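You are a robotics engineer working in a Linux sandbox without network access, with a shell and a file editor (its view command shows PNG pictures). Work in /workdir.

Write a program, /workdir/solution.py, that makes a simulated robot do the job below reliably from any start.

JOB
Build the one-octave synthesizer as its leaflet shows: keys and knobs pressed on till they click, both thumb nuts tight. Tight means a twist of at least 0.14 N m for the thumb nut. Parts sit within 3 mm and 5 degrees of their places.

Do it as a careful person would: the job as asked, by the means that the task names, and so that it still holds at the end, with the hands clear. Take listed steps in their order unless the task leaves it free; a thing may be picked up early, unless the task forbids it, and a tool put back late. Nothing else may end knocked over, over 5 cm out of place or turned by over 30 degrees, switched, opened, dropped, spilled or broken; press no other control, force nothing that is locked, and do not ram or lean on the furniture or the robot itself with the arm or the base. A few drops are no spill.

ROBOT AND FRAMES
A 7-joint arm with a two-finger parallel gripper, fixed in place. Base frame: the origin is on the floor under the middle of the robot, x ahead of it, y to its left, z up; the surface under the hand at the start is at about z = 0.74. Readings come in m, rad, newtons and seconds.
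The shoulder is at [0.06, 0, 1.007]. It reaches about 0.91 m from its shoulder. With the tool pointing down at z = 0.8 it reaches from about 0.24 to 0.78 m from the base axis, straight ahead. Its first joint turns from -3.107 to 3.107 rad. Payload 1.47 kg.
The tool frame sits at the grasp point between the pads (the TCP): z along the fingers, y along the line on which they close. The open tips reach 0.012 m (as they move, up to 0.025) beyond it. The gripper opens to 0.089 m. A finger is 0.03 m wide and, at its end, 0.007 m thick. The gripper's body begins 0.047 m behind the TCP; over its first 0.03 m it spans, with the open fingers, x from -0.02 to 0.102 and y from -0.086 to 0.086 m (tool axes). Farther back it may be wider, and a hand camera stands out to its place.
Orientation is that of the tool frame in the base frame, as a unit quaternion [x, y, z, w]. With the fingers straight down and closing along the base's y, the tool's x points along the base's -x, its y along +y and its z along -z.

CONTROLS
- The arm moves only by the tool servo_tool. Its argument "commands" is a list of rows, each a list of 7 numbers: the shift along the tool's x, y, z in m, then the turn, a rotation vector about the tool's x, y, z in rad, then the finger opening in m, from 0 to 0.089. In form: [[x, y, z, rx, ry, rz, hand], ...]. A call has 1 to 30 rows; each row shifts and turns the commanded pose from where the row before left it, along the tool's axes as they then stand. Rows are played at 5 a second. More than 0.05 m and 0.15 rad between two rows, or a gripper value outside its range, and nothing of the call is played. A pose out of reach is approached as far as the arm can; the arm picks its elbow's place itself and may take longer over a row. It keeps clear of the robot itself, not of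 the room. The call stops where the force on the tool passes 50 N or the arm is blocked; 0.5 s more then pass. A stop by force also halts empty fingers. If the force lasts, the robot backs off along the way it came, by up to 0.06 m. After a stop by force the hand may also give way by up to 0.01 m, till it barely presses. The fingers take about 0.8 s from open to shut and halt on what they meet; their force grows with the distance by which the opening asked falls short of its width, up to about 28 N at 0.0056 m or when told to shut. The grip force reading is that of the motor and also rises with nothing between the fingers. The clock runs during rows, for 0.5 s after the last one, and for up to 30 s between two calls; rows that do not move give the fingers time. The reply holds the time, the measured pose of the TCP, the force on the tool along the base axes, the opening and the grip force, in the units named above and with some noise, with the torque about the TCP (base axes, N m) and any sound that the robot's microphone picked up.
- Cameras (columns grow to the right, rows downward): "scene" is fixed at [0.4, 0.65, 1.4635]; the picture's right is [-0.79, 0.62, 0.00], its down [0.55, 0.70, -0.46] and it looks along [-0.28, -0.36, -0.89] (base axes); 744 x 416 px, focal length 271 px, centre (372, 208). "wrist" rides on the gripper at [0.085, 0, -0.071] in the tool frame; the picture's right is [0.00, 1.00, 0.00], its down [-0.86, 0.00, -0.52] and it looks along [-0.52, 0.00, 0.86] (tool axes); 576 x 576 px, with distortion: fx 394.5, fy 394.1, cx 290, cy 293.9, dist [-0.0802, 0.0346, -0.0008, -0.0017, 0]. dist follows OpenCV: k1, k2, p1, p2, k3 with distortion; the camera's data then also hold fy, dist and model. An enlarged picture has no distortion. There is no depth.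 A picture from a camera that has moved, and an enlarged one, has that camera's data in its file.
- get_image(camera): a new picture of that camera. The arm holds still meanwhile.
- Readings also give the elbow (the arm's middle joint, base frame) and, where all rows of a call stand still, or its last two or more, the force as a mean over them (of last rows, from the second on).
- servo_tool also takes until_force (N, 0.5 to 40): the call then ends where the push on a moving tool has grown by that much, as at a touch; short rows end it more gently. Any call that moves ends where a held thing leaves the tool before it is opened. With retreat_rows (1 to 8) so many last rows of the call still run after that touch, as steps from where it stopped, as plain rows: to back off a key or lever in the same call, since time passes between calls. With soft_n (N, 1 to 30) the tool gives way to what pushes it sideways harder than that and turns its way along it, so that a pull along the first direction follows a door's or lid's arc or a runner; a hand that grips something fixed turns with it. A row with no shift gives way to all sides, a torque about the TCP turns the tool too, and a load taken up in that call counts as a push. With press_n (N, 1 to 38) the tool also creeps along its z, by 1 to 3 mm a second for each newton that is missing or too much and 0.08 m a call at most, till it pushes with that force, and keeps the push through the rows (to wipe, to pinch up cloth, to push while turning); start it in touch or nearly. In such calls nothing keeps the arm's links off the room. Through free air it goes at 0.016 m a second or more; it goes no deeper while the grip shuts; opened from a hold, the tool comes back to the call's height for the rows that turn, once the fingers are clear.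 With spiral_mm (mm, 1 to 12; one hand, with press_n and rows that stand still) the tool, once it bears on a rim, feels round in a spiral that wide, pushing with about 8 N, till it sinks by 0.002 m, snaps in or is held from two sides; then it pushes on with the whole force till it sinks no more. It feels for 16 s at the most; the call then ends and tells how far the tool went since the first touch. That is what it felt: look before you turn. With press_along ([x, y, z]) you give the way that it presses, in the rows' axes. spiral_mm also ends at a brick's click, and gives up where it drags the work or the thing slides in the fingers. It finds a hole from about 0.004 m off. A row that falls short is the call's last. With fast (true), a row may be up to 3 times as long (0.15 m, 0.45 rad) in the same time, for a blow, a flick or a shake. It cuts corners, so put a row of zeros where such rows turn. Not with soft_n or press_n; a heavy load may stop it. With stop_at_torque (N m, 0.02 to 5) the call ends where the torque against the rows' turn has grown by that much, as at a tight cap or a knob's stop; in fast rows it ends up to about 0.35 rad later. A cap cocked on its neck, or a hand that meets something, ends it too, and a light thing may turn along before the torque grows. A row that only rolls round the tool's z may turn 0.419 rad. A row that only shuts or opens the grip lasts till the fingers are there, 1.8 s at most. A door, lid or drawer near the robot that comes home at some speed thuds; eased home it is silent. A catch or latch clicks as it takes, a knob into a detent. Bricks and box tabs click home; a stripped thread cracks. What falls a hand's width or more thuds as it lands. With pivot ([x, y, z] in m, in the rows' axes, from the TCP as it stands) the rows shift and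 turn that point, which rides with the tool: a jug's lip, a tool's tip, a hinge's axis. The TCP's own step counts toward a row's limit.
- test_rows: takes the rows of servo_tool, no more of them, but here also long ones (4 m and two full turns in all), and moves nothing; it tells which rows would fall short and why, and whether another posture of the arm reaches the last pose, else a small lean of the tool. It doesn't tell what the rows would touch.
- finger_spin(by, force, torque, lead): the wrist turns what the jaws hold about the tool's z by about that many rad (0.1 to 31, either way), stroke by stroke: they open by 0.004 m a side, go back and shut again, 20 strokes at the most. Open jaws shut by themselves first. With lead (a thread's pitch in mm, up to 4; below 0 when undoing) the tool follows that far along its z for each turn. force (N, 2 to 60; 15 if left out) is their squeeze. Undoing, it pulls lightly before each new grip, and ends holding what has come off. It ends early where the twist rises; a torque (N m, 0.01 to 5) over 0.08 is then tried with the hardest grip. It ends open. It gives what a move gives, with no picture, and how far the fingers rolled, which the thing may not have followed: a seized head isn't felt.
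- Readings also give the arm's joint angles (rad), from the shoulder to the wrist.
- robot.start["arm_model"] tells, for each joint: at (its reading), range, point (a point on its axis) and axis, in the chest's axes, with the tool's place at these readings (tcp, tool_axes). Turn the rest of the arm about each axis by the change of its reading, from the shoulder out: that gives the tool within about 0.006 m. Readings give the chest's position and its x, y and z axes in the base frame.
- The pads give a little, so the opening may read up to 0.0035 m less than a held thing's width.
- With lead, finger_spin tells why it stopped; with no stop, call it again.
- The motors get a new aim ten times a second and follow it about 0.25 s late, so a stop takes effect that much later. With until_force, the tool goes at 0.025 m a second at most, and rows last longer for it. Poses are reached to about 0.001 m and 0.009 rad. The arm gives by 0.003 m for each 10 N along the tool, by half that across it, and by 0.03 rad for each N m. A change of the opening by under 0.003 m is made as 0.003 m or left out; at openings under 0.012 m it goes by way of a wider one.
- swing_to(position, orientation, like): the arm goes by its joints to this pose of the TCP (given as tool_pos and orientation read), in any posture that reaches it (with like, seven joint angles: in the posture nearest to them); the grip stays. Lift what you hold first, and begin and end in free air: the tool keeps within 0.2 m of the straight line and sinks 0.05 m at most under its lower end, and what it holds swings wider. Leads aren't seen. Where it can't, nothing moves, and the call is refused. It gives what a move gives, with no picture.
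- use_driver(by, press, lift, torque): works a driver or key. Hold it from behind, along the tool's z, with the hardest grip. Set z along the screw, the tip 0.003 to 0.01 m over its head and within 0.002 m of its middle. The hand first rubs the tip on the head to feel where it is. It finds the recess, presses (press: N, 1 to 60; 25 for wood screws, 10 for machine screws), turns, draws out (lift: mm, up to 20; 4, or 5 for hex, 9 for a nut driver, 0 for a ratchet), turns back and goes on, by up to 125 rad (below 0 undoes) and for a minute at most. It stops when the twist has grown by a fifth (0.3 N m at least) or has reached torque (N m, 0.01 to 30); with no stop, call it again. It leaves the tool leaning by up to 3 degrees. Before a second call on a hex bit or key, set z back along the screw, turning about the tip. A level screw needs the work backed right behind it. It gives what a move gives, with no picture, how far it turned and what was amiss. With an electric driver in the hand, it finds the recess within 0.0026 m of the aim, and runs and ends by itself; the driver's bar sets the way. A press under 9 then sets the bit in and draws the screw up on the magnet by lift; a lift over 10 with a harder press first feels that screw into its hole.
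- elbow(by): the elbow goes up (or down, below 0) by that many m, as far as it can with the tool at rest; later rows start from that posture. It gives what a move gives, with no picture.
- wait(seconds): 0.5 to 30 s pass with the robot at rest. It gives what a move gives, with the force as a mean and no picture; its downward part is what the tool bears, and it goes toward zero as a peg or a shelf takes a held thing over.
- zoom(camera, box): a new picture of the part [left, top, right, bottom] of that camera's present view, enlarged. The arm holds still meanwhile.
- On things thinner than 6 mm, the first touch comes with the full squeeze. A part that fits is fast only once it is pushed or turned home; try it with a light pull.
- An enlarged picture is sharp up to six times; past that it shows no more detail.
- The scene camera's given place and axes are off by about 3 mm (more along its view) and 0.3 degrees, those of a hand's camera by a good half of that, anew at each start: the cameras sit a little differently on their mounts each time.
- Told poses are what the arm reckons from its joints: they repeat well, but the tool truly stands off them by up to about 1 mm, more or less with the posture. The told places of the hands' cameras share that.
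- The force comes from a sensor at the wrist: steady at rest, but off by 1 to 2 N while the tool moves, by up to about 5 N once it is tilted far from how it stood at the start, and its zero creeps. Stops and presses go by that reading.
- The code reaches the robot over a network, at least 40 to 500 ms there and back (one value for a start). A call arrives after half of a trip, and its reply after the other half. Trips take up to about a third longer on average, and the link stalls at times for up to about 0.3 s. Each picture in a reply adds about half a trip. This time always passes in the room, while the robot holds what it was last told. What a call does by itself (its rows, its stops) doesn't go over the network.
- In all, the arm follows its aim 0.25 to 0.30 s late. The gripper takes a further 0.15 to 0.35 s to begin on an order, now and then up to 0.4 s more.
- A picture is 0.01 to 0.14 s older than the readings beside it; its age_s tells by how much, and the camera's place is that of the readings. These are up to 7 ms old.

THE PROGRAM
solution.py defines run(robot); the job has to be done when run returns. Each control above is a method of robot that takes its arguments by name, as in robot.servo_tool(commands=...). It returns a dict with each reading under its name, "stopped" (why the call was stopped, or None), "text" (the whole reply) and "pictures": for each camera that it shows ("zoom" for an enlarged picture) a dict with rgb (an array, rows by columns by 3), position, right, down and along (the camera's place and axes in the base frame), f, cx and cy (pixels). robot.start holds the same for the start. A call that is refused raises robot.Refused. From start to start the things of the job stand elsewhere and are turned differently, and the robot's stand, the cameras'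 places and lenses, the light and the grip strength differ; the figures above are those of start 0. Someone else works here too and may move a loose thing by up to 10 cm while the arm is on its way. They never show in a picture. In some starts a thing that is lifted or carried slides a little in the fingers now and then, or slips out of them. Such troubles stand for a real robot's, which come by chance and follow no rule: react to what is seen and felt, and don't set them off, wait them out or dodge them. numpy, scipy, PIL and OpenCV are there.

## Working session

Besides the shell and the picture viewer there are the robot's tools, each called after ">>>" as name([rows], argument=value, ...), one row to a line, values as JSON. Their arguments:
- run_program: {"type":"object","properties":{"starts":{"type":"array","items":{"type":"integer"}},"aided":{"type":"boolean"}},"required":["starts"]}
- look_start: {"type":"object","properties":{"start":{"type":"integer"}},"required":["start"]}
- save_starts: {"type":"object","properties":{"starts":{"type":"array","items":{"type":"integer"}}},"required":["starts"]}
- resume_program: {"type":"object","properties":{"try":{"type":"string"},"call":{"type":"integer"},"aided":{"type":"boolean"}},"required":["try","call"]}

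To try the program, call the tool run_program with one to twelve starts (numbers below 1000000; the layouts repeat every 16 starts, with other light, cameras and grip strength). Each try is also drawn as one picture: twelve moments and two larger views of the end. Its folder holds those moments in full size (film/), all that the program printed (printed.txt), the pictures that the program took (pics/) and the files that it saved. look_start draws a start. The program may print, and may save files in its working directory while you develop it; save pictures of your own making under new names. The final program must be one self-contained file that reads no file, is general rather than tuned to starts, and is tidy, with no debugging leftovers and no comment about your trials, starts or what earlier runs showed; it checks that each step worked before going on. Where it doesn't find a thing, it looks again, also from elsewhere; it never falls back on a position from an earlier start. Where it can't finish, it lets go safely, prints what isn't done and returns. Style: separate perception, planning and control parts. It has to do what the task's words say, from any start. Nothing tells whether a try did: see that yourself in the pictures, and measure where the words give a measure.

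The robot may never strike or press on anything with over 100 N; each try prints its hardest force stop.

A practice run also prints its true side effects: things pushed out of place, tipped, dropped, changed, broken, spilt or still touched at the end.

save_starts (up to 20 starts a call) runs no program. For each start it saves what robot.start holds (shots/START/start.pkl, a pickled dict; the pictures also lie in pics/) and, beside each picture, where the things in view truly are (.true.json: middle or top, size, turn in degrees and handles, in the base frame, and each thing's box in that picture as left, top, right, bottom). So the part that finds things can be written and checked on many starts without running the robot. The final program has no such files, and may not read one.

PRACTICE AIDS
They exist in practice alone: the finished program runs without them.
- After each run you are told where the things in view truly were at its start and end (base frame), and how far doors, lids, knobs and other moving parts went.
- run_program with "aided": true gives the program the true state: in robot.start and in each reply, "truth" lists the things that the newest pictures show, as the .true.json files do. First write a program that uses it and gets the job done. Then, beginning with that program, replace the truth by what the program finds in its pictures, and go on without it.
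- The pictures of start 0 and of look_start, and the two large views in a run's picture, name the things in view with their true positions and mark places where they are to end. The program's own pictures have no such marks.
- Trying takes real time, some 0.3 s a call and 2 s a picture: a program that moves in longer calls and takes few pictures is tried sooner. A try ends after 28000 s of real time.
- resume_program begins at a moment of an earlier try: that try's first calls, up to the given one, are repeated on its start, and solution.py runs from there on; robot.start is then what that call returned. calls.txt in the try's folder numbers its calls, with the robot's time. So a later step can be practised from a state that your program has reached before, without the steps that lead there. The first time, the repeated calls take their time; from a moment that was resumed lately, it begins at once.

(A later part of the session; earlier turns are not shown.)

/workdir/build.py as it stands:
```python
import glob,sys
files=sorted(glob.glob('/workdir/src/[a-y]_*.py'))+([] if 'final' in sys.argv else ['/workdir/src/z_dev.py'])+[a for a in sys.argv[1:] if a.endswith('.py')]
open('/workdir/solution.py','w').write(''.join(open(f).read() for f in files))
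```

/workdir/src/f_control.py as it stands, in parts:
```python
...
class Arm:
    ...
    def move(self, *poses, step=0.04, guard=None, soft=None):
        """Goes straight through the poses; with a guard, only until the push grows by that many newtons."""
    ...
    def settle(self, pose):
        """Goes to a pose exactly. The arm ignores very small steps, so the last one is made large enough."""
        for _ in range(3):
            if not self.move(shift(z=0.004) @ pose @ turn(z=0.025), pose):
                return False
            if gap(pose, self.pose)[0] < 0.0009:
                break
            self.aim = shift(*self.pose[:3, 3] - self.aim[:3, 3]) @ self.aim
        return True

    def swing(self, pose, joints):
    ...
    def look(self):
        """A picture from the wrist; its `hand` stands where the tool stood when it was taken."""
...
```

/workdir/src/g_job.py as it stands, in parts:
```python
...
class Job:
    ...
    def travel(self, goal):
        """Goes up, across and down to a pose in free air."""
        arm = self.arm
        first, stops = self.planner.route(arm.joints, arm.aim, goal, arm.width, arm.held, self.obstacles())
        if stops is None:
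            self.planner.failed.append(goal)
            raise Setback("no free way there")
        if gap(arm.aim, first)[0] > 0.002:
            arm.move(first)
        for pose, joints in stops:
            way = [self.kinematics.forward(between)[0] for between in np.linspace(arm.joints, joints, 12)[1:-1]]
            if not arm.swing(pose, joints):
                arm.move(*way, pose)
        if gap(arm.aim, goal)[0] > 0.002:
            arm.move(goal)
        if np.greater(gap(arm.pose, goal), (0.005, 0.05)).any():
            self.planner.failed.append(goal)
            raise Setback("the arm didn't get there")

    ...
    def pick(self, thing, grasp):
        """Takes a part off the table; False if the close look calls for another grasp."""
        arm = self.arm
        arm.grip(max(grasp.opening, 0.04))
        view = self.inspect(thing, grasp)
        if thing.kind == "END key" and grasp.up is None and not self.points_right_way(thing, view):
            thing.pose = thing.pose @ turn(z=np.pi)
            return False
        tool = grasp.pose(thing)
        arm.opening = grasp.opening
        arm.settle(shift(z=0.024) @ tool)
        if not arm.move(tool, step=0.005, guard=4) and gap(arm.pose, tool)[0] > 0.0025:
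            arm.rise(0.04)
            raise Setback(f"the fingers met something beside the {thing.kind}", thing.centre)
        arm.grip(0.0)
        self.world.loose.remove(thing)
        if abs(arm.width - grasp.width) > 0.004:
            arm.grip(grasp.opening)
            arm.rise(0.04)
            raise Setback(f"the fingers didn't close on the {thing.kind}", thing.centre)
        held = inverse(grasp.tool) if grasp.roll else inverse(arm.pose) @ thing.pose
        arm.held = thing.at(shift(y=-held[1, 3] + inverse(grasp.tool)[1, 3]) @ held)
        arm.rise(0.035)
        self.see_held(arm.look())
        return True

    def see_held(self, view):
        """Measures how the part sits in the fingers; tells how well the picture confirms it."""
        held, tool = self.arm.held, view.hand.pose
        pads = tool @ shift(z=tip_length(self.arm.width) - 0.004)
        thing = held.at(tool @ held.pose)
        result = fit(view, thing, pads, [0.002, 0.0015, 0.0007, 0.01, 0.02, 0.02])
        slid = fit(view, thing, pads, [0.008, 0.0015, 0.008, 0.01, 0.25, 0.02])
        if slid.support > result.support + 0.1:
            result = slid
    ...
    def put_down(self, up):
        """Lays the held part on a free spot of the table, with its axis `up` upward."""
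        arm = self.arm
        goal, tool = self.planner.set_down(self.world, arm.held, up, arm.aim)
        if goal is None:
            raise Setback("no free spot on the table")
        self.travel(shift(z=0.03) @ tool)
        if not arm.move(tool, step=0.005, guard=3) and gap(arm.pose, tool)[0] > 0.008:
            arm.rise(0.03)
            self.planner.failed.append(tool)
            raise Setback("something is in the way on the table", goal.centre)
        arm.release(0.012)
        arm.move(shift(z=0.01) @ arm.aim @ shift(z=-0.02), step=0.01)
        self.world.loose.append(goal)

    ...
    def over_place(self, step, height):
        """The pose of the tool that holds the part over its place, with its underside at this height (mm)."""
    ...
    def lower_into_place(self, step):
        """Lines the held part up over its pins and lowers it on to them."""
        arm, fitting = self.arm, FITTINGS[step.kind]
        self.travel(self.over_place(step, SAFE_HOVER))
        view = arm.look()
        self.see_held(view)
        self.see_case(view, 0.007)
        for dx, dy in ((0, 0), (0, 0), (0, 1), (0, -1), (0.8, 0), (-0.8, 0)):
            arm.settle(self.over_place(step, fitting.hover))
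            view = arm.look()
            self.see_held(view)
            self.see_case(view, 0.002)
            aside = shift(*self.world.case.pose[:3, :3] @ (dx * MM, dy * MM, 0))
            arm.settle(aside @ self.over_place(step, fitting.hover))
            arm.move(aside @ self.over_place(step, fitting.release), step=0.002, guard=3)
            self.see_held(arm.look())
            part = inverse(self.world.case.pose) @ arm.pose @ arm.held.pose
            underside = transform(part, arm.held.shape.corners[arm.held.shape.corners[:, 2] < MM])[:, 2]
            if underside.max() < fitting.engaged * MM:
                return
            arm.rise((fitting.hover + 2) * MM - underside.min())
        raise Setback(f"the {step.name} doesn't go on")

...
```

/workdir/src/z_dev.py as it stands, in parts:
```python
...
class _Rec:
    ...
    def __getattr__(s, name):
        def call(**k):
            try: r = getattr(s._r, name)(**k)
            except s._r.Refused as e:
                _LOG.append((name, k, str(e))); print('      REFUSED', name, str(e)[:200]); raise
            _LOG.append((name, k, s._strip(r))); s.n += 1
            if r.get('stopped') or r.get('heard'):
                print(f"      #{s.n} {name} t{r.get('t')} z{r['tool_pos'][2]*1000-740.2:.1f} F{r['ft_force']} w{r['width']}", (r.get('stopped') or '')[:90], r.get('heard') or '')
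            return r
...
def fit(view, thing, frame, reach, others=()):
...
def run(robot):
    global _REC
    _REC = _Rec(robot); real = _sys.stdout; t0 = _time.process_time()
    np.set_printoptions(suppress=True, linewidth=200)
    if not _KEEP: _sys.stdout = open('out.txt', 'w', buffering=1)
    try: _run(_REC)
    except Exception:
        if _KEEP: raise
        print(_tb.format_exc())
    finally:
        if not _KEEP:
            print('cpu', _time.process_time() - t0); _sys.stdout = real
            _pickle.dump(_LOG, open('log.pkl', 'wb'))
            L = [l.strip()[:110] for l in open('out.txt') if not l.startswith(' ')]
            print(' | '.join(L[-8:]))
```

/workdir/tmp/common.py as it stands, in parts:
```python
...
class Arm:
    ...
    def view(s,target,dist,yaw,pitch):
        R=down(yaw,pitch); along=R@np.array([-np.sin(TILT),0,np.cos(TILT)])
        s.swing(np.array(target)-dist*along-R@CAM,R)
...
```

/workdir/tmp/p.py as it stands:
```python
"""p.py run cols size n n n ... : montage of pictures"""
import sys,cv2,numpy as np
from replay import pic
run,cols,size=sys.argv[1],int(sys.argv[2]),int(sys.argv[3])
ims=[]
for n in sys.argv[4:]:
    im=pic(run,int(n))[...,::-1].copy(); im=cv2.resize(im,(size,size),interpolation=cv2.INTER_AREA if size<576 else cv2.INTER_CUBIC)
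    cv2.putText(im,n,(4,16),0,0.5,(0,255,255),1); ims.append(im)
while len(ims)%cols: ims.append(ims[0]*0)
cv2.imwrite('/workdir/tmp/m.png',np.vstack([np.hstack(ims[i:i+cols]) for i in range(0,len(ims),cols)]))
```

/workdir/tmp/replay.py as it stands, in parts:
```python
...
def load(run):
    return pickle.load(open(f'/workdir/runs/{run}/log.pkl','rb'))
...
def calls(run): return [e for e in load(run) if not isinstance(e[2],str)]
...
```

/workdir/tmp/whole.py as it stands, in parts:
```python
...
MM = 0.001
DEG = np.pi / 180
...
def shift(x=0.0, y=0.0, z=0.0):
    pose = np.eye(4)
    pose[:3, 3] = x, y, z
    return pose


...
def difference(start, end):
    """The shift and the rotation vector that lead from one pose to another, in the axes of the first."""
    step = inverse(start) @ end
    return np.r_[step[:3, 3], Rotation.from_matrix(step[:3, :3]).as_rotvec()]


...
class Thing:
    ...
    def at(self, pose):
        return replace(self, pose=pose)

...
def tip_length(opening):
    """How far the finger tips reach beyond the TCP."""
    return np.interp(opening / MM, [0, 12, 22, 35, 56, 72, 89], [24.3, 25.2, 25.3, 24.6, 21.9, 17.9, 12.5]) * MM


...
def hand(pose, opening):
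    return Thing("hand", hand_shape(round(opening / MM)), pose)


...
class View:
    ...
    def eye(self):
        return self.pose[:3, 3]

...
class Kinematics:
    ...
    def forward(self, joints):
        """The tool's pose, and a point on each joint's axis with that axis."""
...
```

>>> run_program(starts=[0], aided=true)

```text
start 0: the program ran to its end; ended at 307 s after 172 calls; force stops 0; side effects: oct black4 is still touched; picture: runs/015_start0/film.png
truly, at the start (base frame, m): knob panel middle [0.607, 0.066, 0.746], turned -45.0 degrees; black piano key middle [0.47, 0.176, 0.746], turned 155.0 degrees; black piano key middle [0.521, 0.247, 0.746], turned -167.0 degrees; black piano key middle [0.554, 0.316, 0.746], turned -115.0 degrees; black piano key middle [0.768, 0.143, 0.746], turned 33.0 degrees; black piano key middle [0.348, 0.176, 0.746], turned -66.0 degrees; white cf piano key middle [0.062, 0.656, 0.749], turned -86.0 degrees; white dga piano key middle [0.071, 0.537, 0.749], turned 149.0 degrees; white eb piano key middle [0.188, 0.439, 0.749], turned -56.0 degrees; white cf piano key middle [-0.038, 0.544, 0.749], turned -50.0 degrees; white dga piano key middle [0.169, 0.725, 0.749], turned 49.0 degrees; white dga piano key middle [0.333, 0.592, 0.749], turned -160.0 degrees; white eb piano key middle [0.249, 0.668, 0.749], turned -51.0 degrees; white end piano key middle [0.111, 0.474, 0.749], turned -65.0 degrees; thumb nut middle [0.205, 0.294, 0.747], turned -45.0 degrees; thumb nut middle [0.182, 0.538, 0.747], turned -133.0 degrees
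truly, at the end (base frame, m): knob panel middle [0.607, 0.066, 0.746], turned -45.0 degrees; black piano key middle [0.47, 0.176, 0.746], turned 155.0 degrees; black piano key middle [0.521, 0.247, 0.746], turned -167.0 degrees; black piano key middle [0.554, 0.316, 0.746], turned -115.0 degrees; black piano key middle [0.768, 0.143, 0.746], turned 33.0 degrees; black piano key middle [0.307, 0.422, 0.791], turned -45.0 degrees; white cf piano key middle [0.062, 0.656, 0.749], turned -86.0 degrees; white dga piano key middle [0.071, 0.537, 0.749], turned 149.0 degrees; white eb piano key middle [0.188, 0.439, 0.749], turned -56.0 degrees; white cf piano key middle [-0.038, 0.544, 0.749], turned -50.0 degrees; white dga piano key middle [0.169, 0.725, 0.749], turned 49.0 degrees; white dga piano key middle [0.333, 0.592, 0.749], turned -160.0 degrees; white eb piano key middle [0.249, 0.668, 0.749], turned -51.0 degrees; white end piano key middle [0.111, 0.474, 0.749], turned -65.0 degrees; thumb nut middle [0.205, 0.294, 0.747], turned -45.0 degrees; thumb nut middle [0.182, 0.538, 0.747], turned -133.0 degrees
PROBE None -0.8 0 [-1.    0.17] [-0.58 -0.39 26.27] [ 0.24 -0.29 -0.12] [-0.2 -0.4  0. ] False | PROBE None 0 -1.5 [ 0.27 -1.36] [ 0.13 -0.51 20.76] [ 0.07 -0.09  0.09] [-0.2 -0.2 -0.3] True | PROBE None 1.5 0 [ 1.11 -0.17] [ 0.45 -0.46 20.76] [0.06 0.16 0.13] [-2.8 -0.1  0.3] True | PROBE None -1.5 0 [-1.63 -0.7 ] [-0.46 -0.12 26.56] [-0.08 -0.15 -0.02] [2.1 0.1 0.6] False | Traceback (most recent call last): | <run_path>._Stop |  | cpu 80.279885697
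```

```bash
cd /workdir && grep -E "PROBE|fit #|CAM|#[0-9]* servo" runs/015_start0/out.txt | cut -c1-170 | tail -42
```

```text
    fit #37 calibrate case s0.85 mm[-2.1  0.3 -1.9] deg[ 0.  -0.  -0.1]
    fit #37 calibrate case s0.69 mm[-4.6 -4.1 -2.1] deg[ 0.2  0.  -0.1]
    fit #37 calibrate case s0.81 mm[-5.4 -3.4 -2.2] deg[-0.1 -0.1  0. ]
    fit #37 calibrate case s0.86 mm[-3.7 -1.5 -3.5] deg[ 0. -0. -0.]
    fit #37 calibrate case s0.78 mm[ 0.2 -1.8 -2.2] deg[ 0.  -0.3 -0. ]
    fit #37 calibrate case s0.83 mm[ 0.7 -5.3 -2.3] deg[-0.   0.  -0.1]
    fit #75 inspect black key s0.96 mm[-1.3  1.2  0. ] deg[ 0.  -0.   0.7]
    fit #82 see_held black key s0.87 mm[0.5 0.3 0. ] deg[ 0.   0.5 -0. ]
    fit #82 see_held black key s0.85 mm[ 1.   0.2 -0.6] deg[0.1 0.7 0.1]
    fit #94 inspect black key s0.88 mm[-1.2  1.6  0. ] deg[ 0.   0.  -0.4]
    fit #100 see_held black key s0.92 mm[ 0.6 -0.1  0. ] deg[ 0. -0. -0.]
    fit #100 see_held black key s0.92 mm[ 0.6 -0.1  0. ] deg[ 0.  0. -0.]
CAM [ 85.52628653  -0.13538151 -71.50283768]
    fit #104 see_case case s0.75 mm[-0.  -0.2 -0.2] deg[0. 0. 0.]
    fit #107 see_case case s0.69 mm[ 0.1  0.2 -0.2] deg[ 0.  0. -0.]
PROBE 1.5 0 0 [-0.14  0.4 ] [-0.21  0.19 20.86] [-0.14 -0.   -0.02] [-0.1 -1.1  0.2] True
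PROBE 1.5 0 -0.8 [-0.33 -0.38] [ 0.09 -0.38 21.26] [ 0.06  0.16 -0.02] [-0.1 -0.3  0.1] True
      #115 servo_tool t210.1 z66.8 F[-0.4, -0.3, -0.3] w0.0121 stopped in row 7: the force on the tool changed by as much as was asked; the commanded pos 
PROBE 1.5 0 0.8 [0.35 0.16] [-0.08 -0.12 26.56] [ 0.03 -0.2  -0.12] [-0.1 -0.2  0.1] False
      #119 servo_tool t217.0 z66.7 F[-1.1, 0.9, -0.1] w0.0121 stopped in row 8: the force on the tool changed by as much as was asked; the commanded pos 
PROBE 1.5 0.8 0 [1.24 0.44] [ 0.39  0.16 26.66] [-0.08 -0.15 -0.02] [-1.  -0.3 -0.1] False
      #123 servo_tool t224.1 z66.1 F[-0.1, -0.2, 0.1] w0.0121 stopped in row 8: the force on the tool changed by as much as was asked; the commanded pos 
PROBE 1.5 -0.8 0 [-0.85  0.24] [-0.71  0.1  26.06] [ 0.03 -0.2  -0.02] [ 0.1 -0.4  0. ] False
PROBE 1.5 0 -1.5 [-0.29 -1.74] [-0.08 -0.83 21.06] [ 0.03 -0.2  -0.02] [-0.1  0.1 -0.2] True
      #130 servo_tool t236.7 z64.9 F[-0.9, 0.7, -0.3] w0.0121 stopped in row 9: the force on the tool changed by as much as was asked; the commanded pos 
PROBE 1.5 1.5 0 [ 1.85 -0.26] [ 0.17 -0.71 25.06] [-0.11  0.36 -0.02] [-0.8 -0.1 -0.1] False
      #134 servo_tool t243.6 z67.1 F[-0.1, -0.1, -0.2] w0.0121 stopped in row 8: the force on the tool changed by as much as was asked; the commanded pos 
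PROBE 1.5 -1.5 0 [-1.42  0.2 ] [-1.07  0.13 27.16] [ 0.07 -0.09 -0.02] [ 0.1 -0.5 -0.3] False
PROBE None 0 0 [0.19 0.48] [-0.19 -0.23 20.57] [ 0.18 -0.14  0.09] [ 0.1 -2.   0.8] True
PROBE None 0 -0.8 [ 0.64 -0.2 ] [-0.77 -1.   20.76] [-0.22 -0.21 -0.02] [ 0.8 -0.  -0.2] True
      #148 servo_tool t266.8 z67.0 F[-1.2, -0.7, 0.5] w0.0121 stopped in row 9: the force on the tool changed by as much as was asked; the commanded pos 
PROBE None 0 0.8 [0.11 0.29] [-0.24  0.36 26.86] [-0.2   0.15 -0.27] [-0.6 -1.1  0.1] False
PROBE None 0.8 0 [1.08 0.6 ] [-0.04 -0.08 20.66] [-0.11  0.36  0.24] [-3.  -0.3  1. ] True
      #156 servo_tool t280.9 z66.4 F[-0.3, -0.2, -0.1] w0.0121 stopped in row 9: the force on the tool changed by as much as was asked; the commanded pos 
PROBE None -0.8 0 [-1.    0.17] [-0.58 -0.39 26.27] [ 0.24 -0.29 -0.12] [-0.2 -0.4  0. ] False
PROBE None 0 -1.5 [ 0.27 -1.36] [ 0.13 -0.51 20.76] [ 0.07 -0.09  0.09] [-0.2 -0.2 -0.3] True
PROBE None 1.5 0 [ 1.11 -0.17] [ 0.45 -0.46 20.76] [0.06 0.16 0.13] [-2.8 -0.1  0.3] True
      #168 servo_tool t302.0 z66.6 F[0.1, -0.2, 0.1] w0.0121 stopped in row 8: the force on the tool changed by as much as was asked; the commanded pos 
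PROBE None -1.5 0 [-1.63 -0.7 ] [-0.46 -0.12 26.56] [-0.08 -0.15 -0.02] [2.1 0.1 0.6] False
```

```bash
cd /workdir && cat > tmp/l.py <<'E'
"""l.py run a b: list calls"""
import sys
from replay import *
from scipy.spatial.transform import Rotation as R
L=calls(sys.argv[1])
for n in range(int(sys.argv[2]),min(len(L),int(sys.argv[3])+1)):
    nm,k,r=L[n]
    if 'tool_pos' in r:
        M=R.from_quat(r['orientation']).as_matrix()
        print(n,nm[:6],len(k.get('commands',[])),{a:b for a,b in k.items() if a in('until_force','soft_n')} or '',r['t'],np.round(np.array(r['tool_pos'])*1000-(0,0,740.2),1),'yaw%.1f pit%.1f rol%.1f'%(np.degrees(np.arctan2(M[1,1],M[0,1]))+90,np.degrees(np.arctan2(M[2,0],-M[2,2])),np.degrees(np.arcsin(M[2,1]))),r['ft_force'],r['width'],(r['stopped'] or '')[:int(sys.argv[4]) if len(sys.argv)>4 else 40],r.get('heard') or '',r['joint angles'] if len(sys.argv)>5 else '')
    else: print(n,nm)
E
python3 tmp/l.py 013_start0 119 135 40 j; python3 tmp/l.py 013_start0 147 153 40 j; python3 - <<'E'
import sys; sys.path.insert(0,'/workdir/tmp')
from replay import *
for nm,k,r in load('013_start0'):
    if isinstance(r,str): print(nm,{a:np.round(b,3) for a,b in k.items()},r)
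E
```

```text
119 get_image
120 servo_ 3  224.0 [586.5 254.2  49. ] yaw241.0 pit-30.0 rol0.1 [0.0, 0.0, 0.1] 0.08   [0.412, 0.485, 0.021, 2.051, 1.047, 0.34, 1.548]
121 servo_ 6 {'until_force': 4} 226.0 [586.9 254.1  24.6] yaw241.0 pit-30.0 rol0.1 [-0.1, 0.4, 0.0] 0.08   [0.384, 0.548, 0.059, 2.028, 1.115, 0.304, 1.468]
122 servo_ 1  228.0 [586.8 254.   24.7] yaw241.0 pit-30.0 rol0.1 [-0.2, 0.2, 0.0] 0.0718   [0.384, 0.546, 0.059, 2.028, 1.115, 0.304, 1.468]
123 servo_ 2  229.3 [587.  253.7  59.9] yaw241.1 pit-29.8 rol0.2 [-0.2, 0.4, -0.2] 0.0718   [0.422, 0.459, 0.005, 2.058, 1.018, 0.356, 1.581]
124 get_image
125 servo_ 3  231.8 [586.1 254.  123.8] yaw241.0 pit-30.0 rol0.1 [0.2, 0.4, -0.3] 0.0718   [0.478, 0.318, -0.08, 2.079, 0.838, 0.459, 1.775]
126 servo_ 30  239.1 [601.4 283.9 116.7] yaw86.8 pit51.8 rol-15.2 [-0.4, -0.2, -0.7] 0.0718   [-0.197, 0.674, 0.506, 1.73, 0.817, 0.925, -1.733]
127 servo_ 4  240.8 [604.5 284.4 122.3] yaw99.9 pit57.3 rol0.1 [-0.8, 0.1, -0.8] 0.0718   [-0.264, 0.73, 0.574, 1.691, 0.798, 0.965, -2.084]
128 servo_ 3  242.2 [603.7 285.7  53. ] yaw100.0 pit57.2 rol0.2 [-0.5, -0.1, -0.5] 0.0718   [-0.237, 0.873, 0.557, 1.667, 0.789, 0.887, -2.171]
129 servo_ 8 {'until_force': 3} 244.7 [604.5 284.6  22.9] yaw99.8 pit57.2 rol0.1 [-0.6, -0.2, -0.2] 0.0718   [-0.229, 0.942, 0.546, 1.641, 0.78, 0.86, -2.206]
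130 servo_ 1  246.2 [604.4 284.6  23. ] yaw99.9 pit57.2 rol0.0 [-0.6, -0.1, -0.1] 0.0835   [-0.229, 0.941, 0.546, 1.642, 0.78, 0.86, -2.206]
131 servo_ 4  247.8 [607.2 267.8  43.6] yaw99.9 pit57.2 rol0.0 [-0.7, -0.2, -0.4] 0.0835   [-0.262, 0.892, 0.546, 1.658, 0.771, 0.906, -2.189]
132 servo_ 1  249.5 [607.2 267.9  43.5] yaw99.9 pit57.2 rol0.0 [-0.7, -0.1, -0.3] 0.0402   [-0.262, 0.892, 0.546, 1.656, 0.771, 0.906, -2.189]
133 servo_ 4  251.3 [606.8 268.1 125.6] yaw99.9 pit57.2 rol0.0 [-0.8, -0.1, -0.5] 0.0402   [-0.278, 0.714, 0.552, 1.689, 0.798, 1.004, -2.093]
134 swing_ 0  255.1 [601.6 302.4 124.4] yaw9.8 pit-0.2 rol-0.1 [-0.4, 0.0, 0.1] 0.0402   [0.529, 0.607, -0.026, 1.494, 0.021, 1.042, 0.325]
135 servo_ 2  256.6 [601.5 302.8  89.4] yaw9.9 pit-0.2 rol-0.2 [-0.5, -0.1, 0.1] 0.0402   [0.527, 0.653, -0.024, 1.525, 0.023, 0.967, 0.323]
147 get_image
148 servo_ 2  282.6 [605.1 284.2  95.9] yaw-84.9 pit-29.9 rol-0.2 [-0.3, 0.2, -0.2] 0.0718   [0.339, 0.564, 0.002, 1.728, 0.703, 0.841, 1.342]
149 servo_ 23  288.4 [597.3 284.4  92. ] yaw79.9 pit57.1 rol-0.3 [-0.3, 0.0, -0.2] 0.0718   [-0.332, 0.656, 0.695, 1.962, 1.178, 0.562, -2.229]
150 servo_ 2  289.6 [597.2 284.5  52.3] yaw80.1 pit57.1 rol-0.2 [-0.4, 0.0, -0.6] 0.0718   [-0.318, 0.759, 0.686, 1.936, 1.199, 0.518, -2.32]
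151 servo_ 7 {'until_force': 3} 291.9 [597.2 285.   22.4] yaw80.0 pit57.0 rol-0.2 [0.0, 0.1, 0.6] 0.0718   [-0.309, 0.841, 0.679, 1.906, 1.211, 0.49, -2.382]
152 servo_ 1  293.5 [597.1 285.   22.4] yaw80.0 pit57.0 rol-0.2 [-0.1, 0.0, -0.1] 0.0835   [-0.309, 0.841, 0.679, 1.906, 1.211, 0.49, -2.382]
153 servo_ 4  295.2 [594.4 268.4  43. ] yaw80.0 pit57.2 rol-0.1 [-0.3, 0.1, -0.4] 0.0835   [-0.351, 0.766, 0.681, 1.955, 1.196, 0.532, -2.353]
swing_to {'position': array([0.604, 0.285, 0.863]), 'orientation': array([ 0.565,  0.673,  0.308, -0.364]), 'like': array([ 0.183,  0.647,  0.   ,  1.663,  1.129,  1.187, -2.224])} it found no way there; nothing moved
swing_to {'position': array([0.598, 0.284, 0.833]), 'orientation': array([ 0.673,  0.565,  0.365, -0.308]), 'like': array([ 0.255,  0.536,  0.   ,  1.941,  1.488,  0.873, -2.317])} it found no way there; nothing moved
swing_to {'position': array([0.566, 0.241, 0.833]), 'orientation': array([ 0.44 ,  0.761,  0.238, -0.414]), 'like': array([ 0.112,  0.778,  0.   ,  1.507,  0.882,  1.469, -2.37 ])} it found no way there; nothing moved
```

```bash
cd /workdir && python3 - <<'E'
s=open('src/g_job.py').read()
s=s.replace('''        for pose, joints in stops:
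            way = [self.kinematics.forward(between)[0] for between in np.linspace(arm.joints, joints, 12)[1:-1]]
            if not arm.swing(pose, joints):
                arm.move(*way, pose)
''','''        for pose, joints in stops:
            way = [(self.kinematics.forward(between)[0], between) for between in np.linspace(arm.joints, joints, 6)[1:-1]]
            if not arm.swing(pose, joints):
                for via, posture in way + [(pose, joints)]:
                    if not arm.swing(via, posture):
                        arm.move(via)
''')
s=s.replace('''        self.see_held(arm.look())
        return True

    def see_held(self, view):
        """Measures how the part sits in the fingers; tells how well the picture confirms it."""
        held, tool = self.arm.held, view.hand.pose
        pads = tool @ shift(z=tip_length(self.arm.width) - 0.004)
        thing = held.at(tool @ held.pose)
        result = fit(view, thing, pads, [0.002, 0.0015, 0.0007, 0.01, 0.02, 0.02])
        slid = fit(view, thing, pads, [0.008, 0.0015, 0.008, 0.01, 0.25, 0.02])
''','''        self.see_held(arm.look(), doubt=1)
        return True

    def see_held(self, view, doubt=0.1):
        """Measures how the part sits in the fingers; tells how well the picture confirms it."""
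        held, tool = self.arm.held, view.hand.pose
        pads = tool @ shift(z=tip_length(self.arm.width) - 0.004)
        thing, others = held.at(tool @ held.pose), [self.world.case]
        result = fit(view, thing, pads, doubt * np.array([0.002, 0.0015, 0.0007, 0.01, 0.02, 0.02]), others)
        slid = fit(view, thing, pads, [0.008, 0.0005, 0.008, 0.01, 0.25, 0.01], others)
''')
s=s.replace('''        arm.move(shift(z=0.01) @ arm.aim @ shift(z=-0.02), step=0.01)
''','''        back = shift(z=0.01) @ arm.aim @ shift(z=-0.02)
        arm.move(back, shift(z=0.035) @ back, step=0.015)
''')
s=s.replace('''            arm.move(aside @ self.over_place(step, fitting.release), step=0.002, guard=3)
''','''            for _ in range(3):
                drop = self.over_place(step, fitting.release)[2, 3] - arm.aim[2, 3]
                if arm.move(shift(z=drop) @ arm.aim, step=0.0015, guard=5, soft=1.5):
                    break
''')
s=s.replace('''            if underside.max() < fitting.engaged * MM:''','''            print('    DEV at', step.kind, np.round((part[:3, 3] / MM - step.place) , 1), np.round(difference(np.eye(4), part)[3:] / DEG, 1), 'under', np.round(underside.max() / MM, 1))
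            if underside.max() < fitting.engaged * MM:''')
open('src/g_job.py','w').write(s)
s=open('src/z_dev.py').read()
s=s.replace("print(' | '.join(L[-8:]))","print(' | '.join(L[-6:])[-300:])").replace("(r.get('stopped') or '')[:90]","(r.get('stopped') or '')[:45]")
open('src/z_dev.py','w').write(s)
E
python3 build.py
```

```text
(no output)
```

>>> run_program(starts=[0], aided=true)

```text
start 0: the program ran to its end; ended at 2357 s after 1360 calls; force stops 0; side effects: none; picture: runs/016_start0/film.png
truly, at the start (base frame, m): knob panel middle [0.607, 0.066, 0.746], turned -45.0 degrees; black piano key middle [0.47, 0.176, 0.746], turned 155.0 degrees; black piano key middle [0.521, 0.247, 0.746], turned -167.0 degrees; black piano key middle [0.554, 0.316, 0.746], turned -115.0 degrees; black piano key middle [0.768, 0.143, 0.746], turned 33.0 degrees; black piano key middle [0.348, 0.176, 0.746], turned -66.0 degrees; white cf piano key middle [0.062, 0.656, 0.749], turned -86.0 degrees; white dga piano key middle [0.071, 0.537, 0.749], turned 149.0 degrees; white eb piano key middle [0.188, 0.439, 0.749], turned -56.0 degrees; white cf piano key middle [-0.038, 0.544, 0.749], turned -50.0 degrees; white dga piano key middle [0.169, 0.725, 0.749], turned 49.0 degrees; white dga piano key middle [0.333, 0.592, 0.749], turned -160.0 degrees; white eb piano key middle [0.249, 0.668, 0.749], turned -51.0 degrees; white end piano key middle [0.111, 0.474, 0.749], turned -65.0 degrees; thumb nut middle [0.205, 0.294, 0.747], turned -45.0 degrees; thumb nut middle [0.182, 0.538, 0.747], turned -133.0 degrees
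truly, at the end (base frame, m): knob panel middle [0.389, 0.404, 0.781], turned -45.0 degrees; black piano key middle [0.375, 0.355, 0.77], turned -45.0 degrees; black piano key middle [0.358, 0.372, 0.77], turned -45.0 degrees; black piano key middle [0.325, 0.405, 0.77], turned -45.0 degrees; black piano key middle [0.391, 0.339, 0.77], turned -45.0 degrees; black piano key middle [0.308, 0.422, 0.77], turned -45.0 degrees; white cf piano key middle [0.334, 0.365, 0.765], turned -45.0 degrees; white dga piano key middle [0.351, 0.348, 0.765], turned -45.0 degrees; white eb piano key middle [0.318, 0.382, 0.765], turned -45.0 degrees; white cf piano key middle [0.285, 0.415, 0.765], turned -45.0 degrees; white dga piano key middle [0.368, 0.332, 0.765], turned -46.0 degrees; white dga piano key middle [0.301, 0.398, 0.765], turned -45.0 degrees; white eb piano key middle [0.384, 0.315, 0.765], turned -45.0 degrees; white end piano key middle [0.401, 0.299, 0.765], turned -45.0 degrees; thumb nut middle [0.294, 0.497, 0.75], turned -18.0 degrees; thumb nut middle [0.182, 0.538, 0.747], turned -133.0 degrees
left thumb nut: the case isn't where it was | left thumb nut: the case isn't where it was | left thumb nut: the case isn't where it was | left thumb nut: the case isn't where it was | Not done: left thumb nut, right thumb nut, red knob, yellow knob, green knob, blue knob | cpu 353.603584829
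```

```bash
cd /workdir; grep -vE "see_held|see_case|calibrate|press_home|put_down|take_stock" runs/016_start0/out.txt | cut -c1-130
```

```text
  find_case #0
  survey #37
  pick #71 <black key [347.6 176.1 746.2] up[1. 0. 0.] y-161.1> <w71.5 o88 c1.00 r0>
    fit #75 inspect black key s0.95 mm[0.1 1.3 0. ] deg[-0.  -0.   0.8]
  pick #87 <black key [303.6 207.8 754.2] up[0. 0. 1.] y-110.0> <w12.0 o28 c0.00 r0>
    fit #93 inspect black key s0.87 mm[-1.2  1.6  0. ] deg[ 0.   0.  -0.5]
  lower_into_place #99 black key 1
    DEV at black key [ 0.2 -3.4  0.1] [-1.8  0.   0.1] under 17.2
      #116 servo_tool t211.4 z68.1 F[-0.7, -0.6, 1.5] w0.0 stopped in row 8: the force on the tool chang snap
  pick #118 <black key [554.1 317.2 746.2] up[1. 0. 0.] y149.3> <w28.0 o44 c2.00 r0>
    fit #123 inspect black key s0.84 mm[-1.2 -1.   0. ] deg[-0.  -0.   0.2]
  pick #135 <black key [601.3 302.6 746.2] up[1. 0. 0.] y-150.0> <w71.5 o88 c1.00 r0>
    fit #139 inspect black key s0.93 mm[-0.6  1.7  0. ] deg[0.  0.  0.9]
  pick #151 <black key [601.3 302.6 754.2] up[0. 0. 1.] y10.0> <w12.0 o28 c0.00 r0>
    fit #157 inspect black key s0.97 mm[-0.2 -1.6  0. ] deg[ 0.   0.  -0.2]
  lower_into_place #163 black key 2
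      #174 servo_tool t307.1 z67.5 F[-0.3, 0.0, -0.4] w0.0121 stopped in row 8: the force on the tool chang 
    DEV at black key [-0.3 -0.9  5.5] [-0.  -0.1  0. ] under 21.5
      #184 servo_tool t323.2 z68.2 F[-0.5, -0.3, 0.5] w0.0 stopped in row 10: the force on the tool chan snap
  pick #186 <black key [522.4 247.5 746.2] up[1. 0. 0.] y97.4> <w71.5 o88 c2.00 r0>
    fit #191 inspect black key s0.99 mm[-1.7  0.   0. ] deg[ 0.  0. -0.]
  pick #203 <black key [520.8 262.  746.2] up[1. 0. 0.] y150.0> <w71.5 o88 c1.00 r0>
    fit #207 inspect black key s0.90 mm[1.4 2.5 0. ] deg[0.  0.  0.3]
      REFUSED swing_to it found no way there; nothing moved
  pick #225 <black key [520.8 262.  754.2] up[0. 0. 1.] y70.0> <w12.0 o28 c0.00 r0>
    fit #231 inspect black key s0.97 mm[-4.6  6.5  0. ] deg[ 0.   0.  -6.7]
  lower_into_place #237 black key 3
    DEV at black key [-0.1 -0.4  3.5] [-0.1  0.1 -0.1] under 19.6
      #254 servo_tool t434.9 z68.2 F[-0.7, -0.6, 1.4] w0.0 stopped in row 8: the force on the tool chang snap
  pick #256 <black key [471.7 175.1 746.2] up[1. 0. 0.] y60.3> <w28.0 o44 c2.00 r0>
    fit #260 inspect black key s0.97 mm[-1.1  0.1  0. ] deg[-0.  -0.   0.1]
  pick #272 <black key [454.5 195.1 746.2] up[1. 0. 0.] y30.0> <w71.5 o88 c1.00 r0>
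    fit #277 inspect black key s0.95 mm[ 0.9 -0.1  0. ] deg[ 0.   0.  -0.1]
      REFUSED swing_to it found no way there; nothing moved
  pick #293 <black key [454.5 195.1 754.2] up[0. 0. 1.] y-50.0> <w12.0 o28 c0.00 r0>
    fit #299 inspect black key s0.82 mm[-1.4 -1.5  0. ] deg[0.  0.  0.4]
  lower_into_place #305 black key 4
      #314 servo_tool t529.4 z67.8 F[-0.3, 0.2, -0.5] w0.0117 stopped in row 10: the force on the tool chan 
    DEV at black key [ 0.3 -0.7  4.2] [-0.2 -0.1 -0.2] under 20.4
      #324 servo_tool t544.8 z68.2 F[-0.4, 0.1, 0.5] w0.0 stopped in row 7: the force on the tool chang snap
  pick #326 <black key [767.9 143.6 746.2] up[1. 0. 0.] y-62.9> <w71.5 o88 c2.30 r0>
    fit #330 inspect black key s0.95 mm[-0.2 -0.1  0. ] deg[-0.  -0.   0.2]
  pick #342 <black key [697.1 129.2 746.2] up[1. 0. 0.] y-10.0> <w71.5 o88 c1.00 r0>
    fit #346 inspect black key s0.97 mm[ 0.5 -0.4  0. ] deg[-0.  -0.  -0.2]
  pick #358 <black key [658.  164.1 754.2] up[0. 0. 1.] y-110.0> <w12.0 o28 c0.00 r0>
    fit #362 inspect black key s0.94 mm[-0.9  0.9  0. ] deg[ 0.   0.  -0.7]
  lower_into_place #368 black key 5
      #377 servo_tool t635.6 z65.8 F[0.1, 0.1, -0.4] w0.0121 stopped in row 10: the force on the tool chan 
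    DEV at black key [-0.3 -0.3  4.7] [ 0.1  0.1 -0.1] under 20.8
      #387 servo_tool t651.7 z68.1 F[-0.6, -0.4, 0.6] w0.0 stopped in row 8: the force on the tool chang snap
  pick #389 <CF key [-37.5 543.5 749.2] up[0. 0. 1.] y40.3> <w22.5 o39 c0.00 r0>
    fit #393 inspect CF key s0.91 mm[-0.5 -0.   0. ] deg[0. 0. 0.]
  lower_into_place #401 white key 1 (C)
      #410 servo_tool t689.3 z64.6 F[-0.1, 0.0, -0.4] w0.0222 stopped in row 17: the force on the tool chan 
      #412 servo_tool t692.5 z64.0 F[-0.3, -0.1, -0.4] w0.0222 stopped in row 3: the force on the tool chang 
    DEV at CF key [-0.4 -0.8  6.3] [ 0.  -0.1  0. ] under 22.4
      #422 servo_tool t708.1 z58.1 F[-0.2, 0.0, 0.2] w0.0 stopped in row 8: the force on the tool chang snap
  pick #424 <DGA key [334.6 593.  749.2] up[0. 0. 1.] y-70.3> <w22.5 o39 c0.00 r0>
    fit #428 inspect DGA key s0.96 mm[-1.3 -0.4  0. ] deg[ 0.   0.  -0.2]
  lower_into_place #434 white key 2 (D)
      #443 servo_tool t742.5 z64.2 F[-0.5, -0.1, -0.6] w0.0222 stopped in row 18: the force on the tool chan 
    DEV at DGA key [-0.1 -0.3  6.6] [-0.   0.1 -0.1] under 22.7
      #453 servo_tool t758.6 z58.1 F[-0.4, -0.5, 0.6] w0.0 stopped in row 10: the force on the tool chan snap
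  pick #455 <EB key [187.8 438.6 749.2] up[0. 0. 1.] y34.2> <w22.5 o38 c0.00 r0>
    fit #459 inspect EB key s0.95 mm[0.  0.1 0. ] deg[ 0.   0.  -0.1]
  lower_into_place #465 white key 3 (E)
      #474 servo_tool t790.1 z64.9 F[-0.2, -0.2, -0.6] w0.0222 stopped in row 17: the force on the tool chan 
      #476 servo_tool t793.4 z64.4 F[-0.6, -0.2, -0.6] w0.0222 stopped in row 4: the force on the tool chang 
    DEV at EB key [0.3 0.2 6.3] [-0.7 -0.3 -0.3] under 23.1
      #486 servo_tool t809.4 z58.1 F[-0.6, -0.5, 0.6] w0.0 stopped in row 9: the force on the tool chang snap
  survey #488  
  survey #522  
  survey #555  
  survey #589  
  survey #622  
  survey #655  
  survey #688  
  survey #721  
  survey #754  
  survey #787  
  pick #821 <CF key [ 62.7 656.3 749.2] up[0. 0. 1.] y3.8> <w22.5 o39 c0.00 r0>
    fit #825 inspect CF key s0.92 mm[-0.8 -0.5  0. ] deg[ 0.  0. -0.]
  lower_into_place #831 white key 4 (F)
    DEV at CF key [0.  0.3 7.1] [-0.1 -0.  -0.1] under 23.1
      #848 servo_tool t1537.6 z58.2 F[-0.5, 0.1, 0.6] w0.0 stopped in row 10: the force on the tool chan snap
  pick #850 <DGA key [ 71.1 536.9 749.2] up[0. 0. 1.] y-121.2> <w22.5 o39 c0.00 r0>
    fit #854 inspect DGA key s0.96 mm[0.2 0.5 0. ] deg[ 0.   0.  -0.2]
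  lower_into_place #860 white key 5 (G)
    DEV at DGA key [ 0.1 -0.4  7. ] [-0.1  0.  -0.2] under 23.1
      #877 servo_tool t1587.5 z58.0 F[-0.9, -0.6, 0.3] w0.0 stopped in row 10: the force on the tool chan snap
  pick #879 <DGA key [169.1 725.6 749.2] up[0. 0. 1.] y139.0> <w22.5 o39 c0.00 r0>
    fit #883 inspect DGA key s0.94 mm[ 0.4 -0.7  0. ] deg[ 0.   0.  -0.1]
  lower_into_place #891 white key 6 (A)
      #900 servo_tool t1625.0 z63.9 F[-0.8, -0.3, -0.6] w0.0222 stopped in row 18: the force on the tool chan 
    DEV at DGA key [-0.1 -1.   6.3] [-0.1  0.1  0. ] under 22.4
      #910 servo_tool t1640.9 z58.1 F[-0.5, -0.6, 0.4] w0.0 stopped in row 9: the force on the tool chang snap
  pick #912 <EB key [248.6 668.2 749.2] up[0. 0. 1.] y39.4> <w22.5 o39 c0.00 r0>
    fit #916 inspect EB key s0.90 mm[0.7 0.1 0. ] deg[0.  0.  0.1]
  lower_into_place #922 white key 7 (B)
    DEV at EB key [-0.4 -0.2  7.5] [-0.1  0.2  0. ] under 23.7
      #939 servo_tool t1686.4 z58.2 F[-0.7, -0.9, 1.5] w0.0 stopped in row 10: the force on the tool chan snap
  pick #941 <END key [111.3 474.6 749.2] up[0. 0. 1.] y-155.3> <w22.5 o39 c0.00 r0>
    fit #945 inspect END key s0.92 mm[-0.3 -0.6  0. ] deg[0. 0. 0.]
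    label 50 2.164776563644409
    label -50 2.8971314430236816
  pick #945 <END key [111.1 474.  749.2] up[0. 0. 1.] y24.7> <w22.5 o39 c0.00 r0>
    fit #948 inspect END key s0.92 mm[1. 0. 0.] deg[0. 0. 0.]
    label 50 13.15665054321289
    label -50 0.6486206650733948
  lower_into_place #954 white key 8 (C)
    DEV at END key [-0.3  0.1  7.1] [-0.  -0.1  0.1] under 23.1
      #971 servo_tool t1740.0 z58.2 F[-0.5, -0.6, 0.2] w0.0 stopped in row 10: the force on the tool chan snap
  pick #973 <panel [606.4  66.8 746.2] up[0. 0. 1.] y44.9> <w56.0 o72 c0.00 r0>
    fit #977 inspect panel s0.93 mm[-0.1  0.2  0. ] deg[0. 0. 0.]
  lower_into_place #983 panel
    DEV at panel [ 0.1 -0.1  6.2] [0.1 0.1 0.2] under 41.5
  pick #996 <thumb nut [205.6 294.6 747.7] up[0. 0. 1.] y90.0> <w20.6 o37 c0.00 r0>
    fit #1002 inspect thumb nut s0.81 mm[-0.3 -1.   0. ] deg[0. 0. 0.]
  lower_into_place #1008 left thumb nut
      #1017 servo_tool t1811.3 z87.6 F[-0.1, -0.5, -0.2] w0.0199 stopped in row 10: the force on the tool chan 
      #1019 servo_tool t1814.6 z87.6 F[-0.1, -0.5, -0.3] w0.0199 stopped in row 4: the force on the tool chang 
      #1021 servo_tool t1818.0 z87.6 F[-0.2, -0.4, -0.3] w0.0199 stopped in row 4: the force on the tool chang 
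    DEV at thumb nut [-3.2 -1.   7. ] [-7.4  1.9 30.2] under 55.3
      #1030 servo_tool t1831.3 z87.5 F[-0.4, -0.4, 0.1] w0.0199 stopped in row 10: the force on the tool chan 
      #1032 servo_tool t1834.8 z87.5 F[-0.6, -0.6, 0.2] w0.0199 stopped in row 4: the force on the tool chang 
      #1034 servo_tool t1838.2 z87.5 F[-0.4, -0.3, -0.3] w0.0199 stopped in row 4: the force on the tool chang 
    DEV at thumb nut [-9.8 -4.3  6.9] [-7.4  2.  30. ] under 55.3
left thumb nut: the case isn't where it was
  recover #1041  
  pick #1051 <thumb nut [273.1 522.1 747.7] up[0. 0. 1.] y90.0> <w20.6 o37 c0.00 r0>
    fit #1056 inspect thumb nut s0.90 mm[ 0.5 -0.5  0. ] deg[0. 0. 0.]
  lower_into_place #1062 left thumb nut
left thumb nut: the case isn't where it was
  recover #1066  
  pick #1075 <thumb nut [273.7 523.3 747.7] up[0. 0. 1.] y90.0> <w20.6 o37 c0.00 r0>
    fit #1080 inspect thumb nut s0.90 mm[ 0.3 -0.4  0. ] deg[0. 0. 0.]
  lower_into_place #1086 left thumb nut
left thumb nut: the case isn't where it was
  recover #1090  
  pick #1099 <thumb nut [273.6 524.3 747.7] up[0. 0. 1.] y90.0> <w20.6 o37 c0.00 r0>
    fit #1104 inspect thumb nut s0.92 mm[ 0.5 -1.   0. ] deg[0. 0. 0.]
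  lower_into_place #1110 left thumb nut
left thumb nut: the case isn't where it was
  recover #1114  
  pick #1123 <thumb nut [273.3 523.6 747.7] up[0. 0. 1.] y90.0> <w20.6 o37 c0.00 r0>
    fit #1128 inspect thumb nut s0.89 mm[ 0.5 -0.7  0. ] deg[0. 0. 0.]
  lower_into_place #1134 left thumb nut
left thumb nut: the case isn't where it was
  recover #1138  
  pick #1147 <thumb nut [273.9 523.3 747.7] up[0. 0. 1.] y90.0> <w20.6 o37 c0.00 r0>
    fit #1152 inspect thumb nut s0.86 mm[ 0.4 -0.3  0. ] deg[0. 0. 0.]
  lower_into_place #1158 left thumb nut
left thumb nut: the case isn't where it was
  recover #1162  
  pick #1171 <thumb nut [273.5 523.6 747.7] up[0. 0. 1.] y90.0> <w20.6 o37 c0.00 r0>
    fit #1176 inspect thumb nut s0.87 mm[ 0.6 -1.2  0. ] deg[0. 0. 0.]
  lower_into_place #1182 left thumb nut
left thumb nut: the case isn't where it was
  recover #1186  
  pick #1195 <thumb nut [274.3 524.  747.7] up[0. 0. 1.] y90.0> <w20.6 o37 c0.00 r0>
    fit #1200 inspect thumb nut s0.89 mm[-0.  -0.8  0. ] deg[0. 0. 0.]
  lower_into_place #1206 left thumb nut
left thumb nut: the case isn't where it was
  recover #1210  
  pick #1219 <thumb nut [273.1 523.3 747.7] up[0. 0. 1.] y90.0> <w20.6 o37 c0.00 r0>
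    fit #1224 inspect thumb nut s0.89 mm[ 0.6 -0.5  0. ] deg[0. 0. 0.]
  lower_into_place #1230 left thumb nut
left thumb nut: the case isn't where it was
  recover #1234  
  pick #1243 <thumb nut [273.5 523.6 747.7] up[0. 0. 1.] y90.0> <w20.6 o37 c0.00 r0>
    fit #1248 inspect thumb nut s0.90 mm[ 0.4 -1.1  0. ] deg[0. 0. 0.]
  lower_into_place #1254 left thumb nut
left thumb nut: the case isn't where it was
  recover #1258  
  pick #1267 <thumb nut [273.5 523.3 747.7] up[0. 0. 1.] y90.0> <w20.6 o37 c0.00 r0>
    fit #1272 inspect thumb nut s0.89 mm[ 0.4 -0.3  0. ] deg[0. 0. 0.]
  lower_into_place #1278 left thumb nut
left thumb nut: the case isn't where it was
  recover #1282  
  pick #1291 <thumb nut [273.6 523.3 747.7] up[0. 0. 1.] y90.0> <w20.6 o37 c0.00 r0>
    fit #1296 inspect thumb nut s0.90 mm[ 0.6 -0.4  0. ] deg[0. 0. 0.]
  lower_into_place #1302 left thumb nut
left thumb nut: the case isn't where it was
  recover #1306  
  pick #1315 <thumb nut [273.5 523.9 747.7] up[0. 0. 1.] y90.0> <w20.6 o37 c0.00 r0>
    fit #1320 inspect thumb nut s0.87 mm[ 0.2 -1.   0. ] deg[0. 0. 0.]
  lower_into_place #1326 left thumb nut
left thumb nut: the case isn't where it was
  recover #1330  
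  pick #1339 <thumb nut [273.3 523.7 747.7] up[0. 0. 1.] y90.0> <w20.6 o37 c0.00 r0>
    fit #1344 inspect thumb nut s0.87 mm[ 0.3 -0.6  0. ] deg[0. 0. 0.]
  lower_into_place #1350 left thumb nut
left thumb nut: the case isn't where it was
Not done: left thumb nut, right thumb nut, red knob, yellow knob, green knob, blue knob
cpu 353.603584829
```

```bash
cd /workdir && sed -n '/lower_into_place #1008/,/recover #1041/p' runs/016_start0/out.txt | grep fit | cut -c1-120;  python3 tmp/p.py 016_start0 3 480 1008 1013 1016 1024 1029 1038 
```

```text
    fit #1012 see_held thumb nut s0.85 mm[-0.  0. -0.] deg[ 0. -0. -0.]
    fit #1012 see_held thumb nut s0.91 mm[-1.1  0.   1.2] deg[ 0.  -0.5 -0. ]
    fit #1012 see_case case s0.92 mm[ 0.6  0.5 -0.1] deg[0. 0. 0.]
    fit #1015 see_held thumb nut s0.79 mm[-0. -0. -0.] deg[ 0. -0.  0.]
    fit #1015 see_held thumb nut s0.85 mm[-0.7  0.   0.8] deg[ 0.  -0.5  0. ]
    fit #1015 see_case case s0.74 mm[ 0.8 -0.9 -0.9] deg[0.  0.  0.1]
    fit #1024 see_held thumb nut s0.94 mm[-0.  0. -0.] deg[ 0. -0. -0.]
    fit #1024 see_held thumb nut s0.94 mm[-0.6  0.   0.6] deg[ 0.  -0.8 -0. ]
    fit #1028 see_held thumb nut s0.85 mm[-0. -0. -0.] deg[ 0. -0.  0.]
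    fit #1028 see_held thumb nut s0.91 mm[-0.5  0.   0.6] deg[ 0.  -0.7  0. ]
    fit #1028 see_case case s0.46 mm[ 0.4  0.2 -0.1] deg[ 0.   0.  -0.2]
    fit #1037 see_held thumb nut s0.81 mm[-0.  0. -0.] deg[ 0. -0. -0.]
    fit #1037 see_held thumb nut s0.88 mm[-1.4  0.   1.6] deg[ 0.  -0.5 -0. ]
    fit #1041 see_held thumb nut s0.94 mm[-0.  0.  0.] deg[ 0. -0. -0.]
    fit #1041 see_held thumb nut s0.91 mm[-0.8  0.   0.9] deg[ 0.  -0.7 -0. ]
    fit #1041 see_case case s0.23 mm[-0.2 -0.   0.1] deg[ 0.   0.  -0.1]
```

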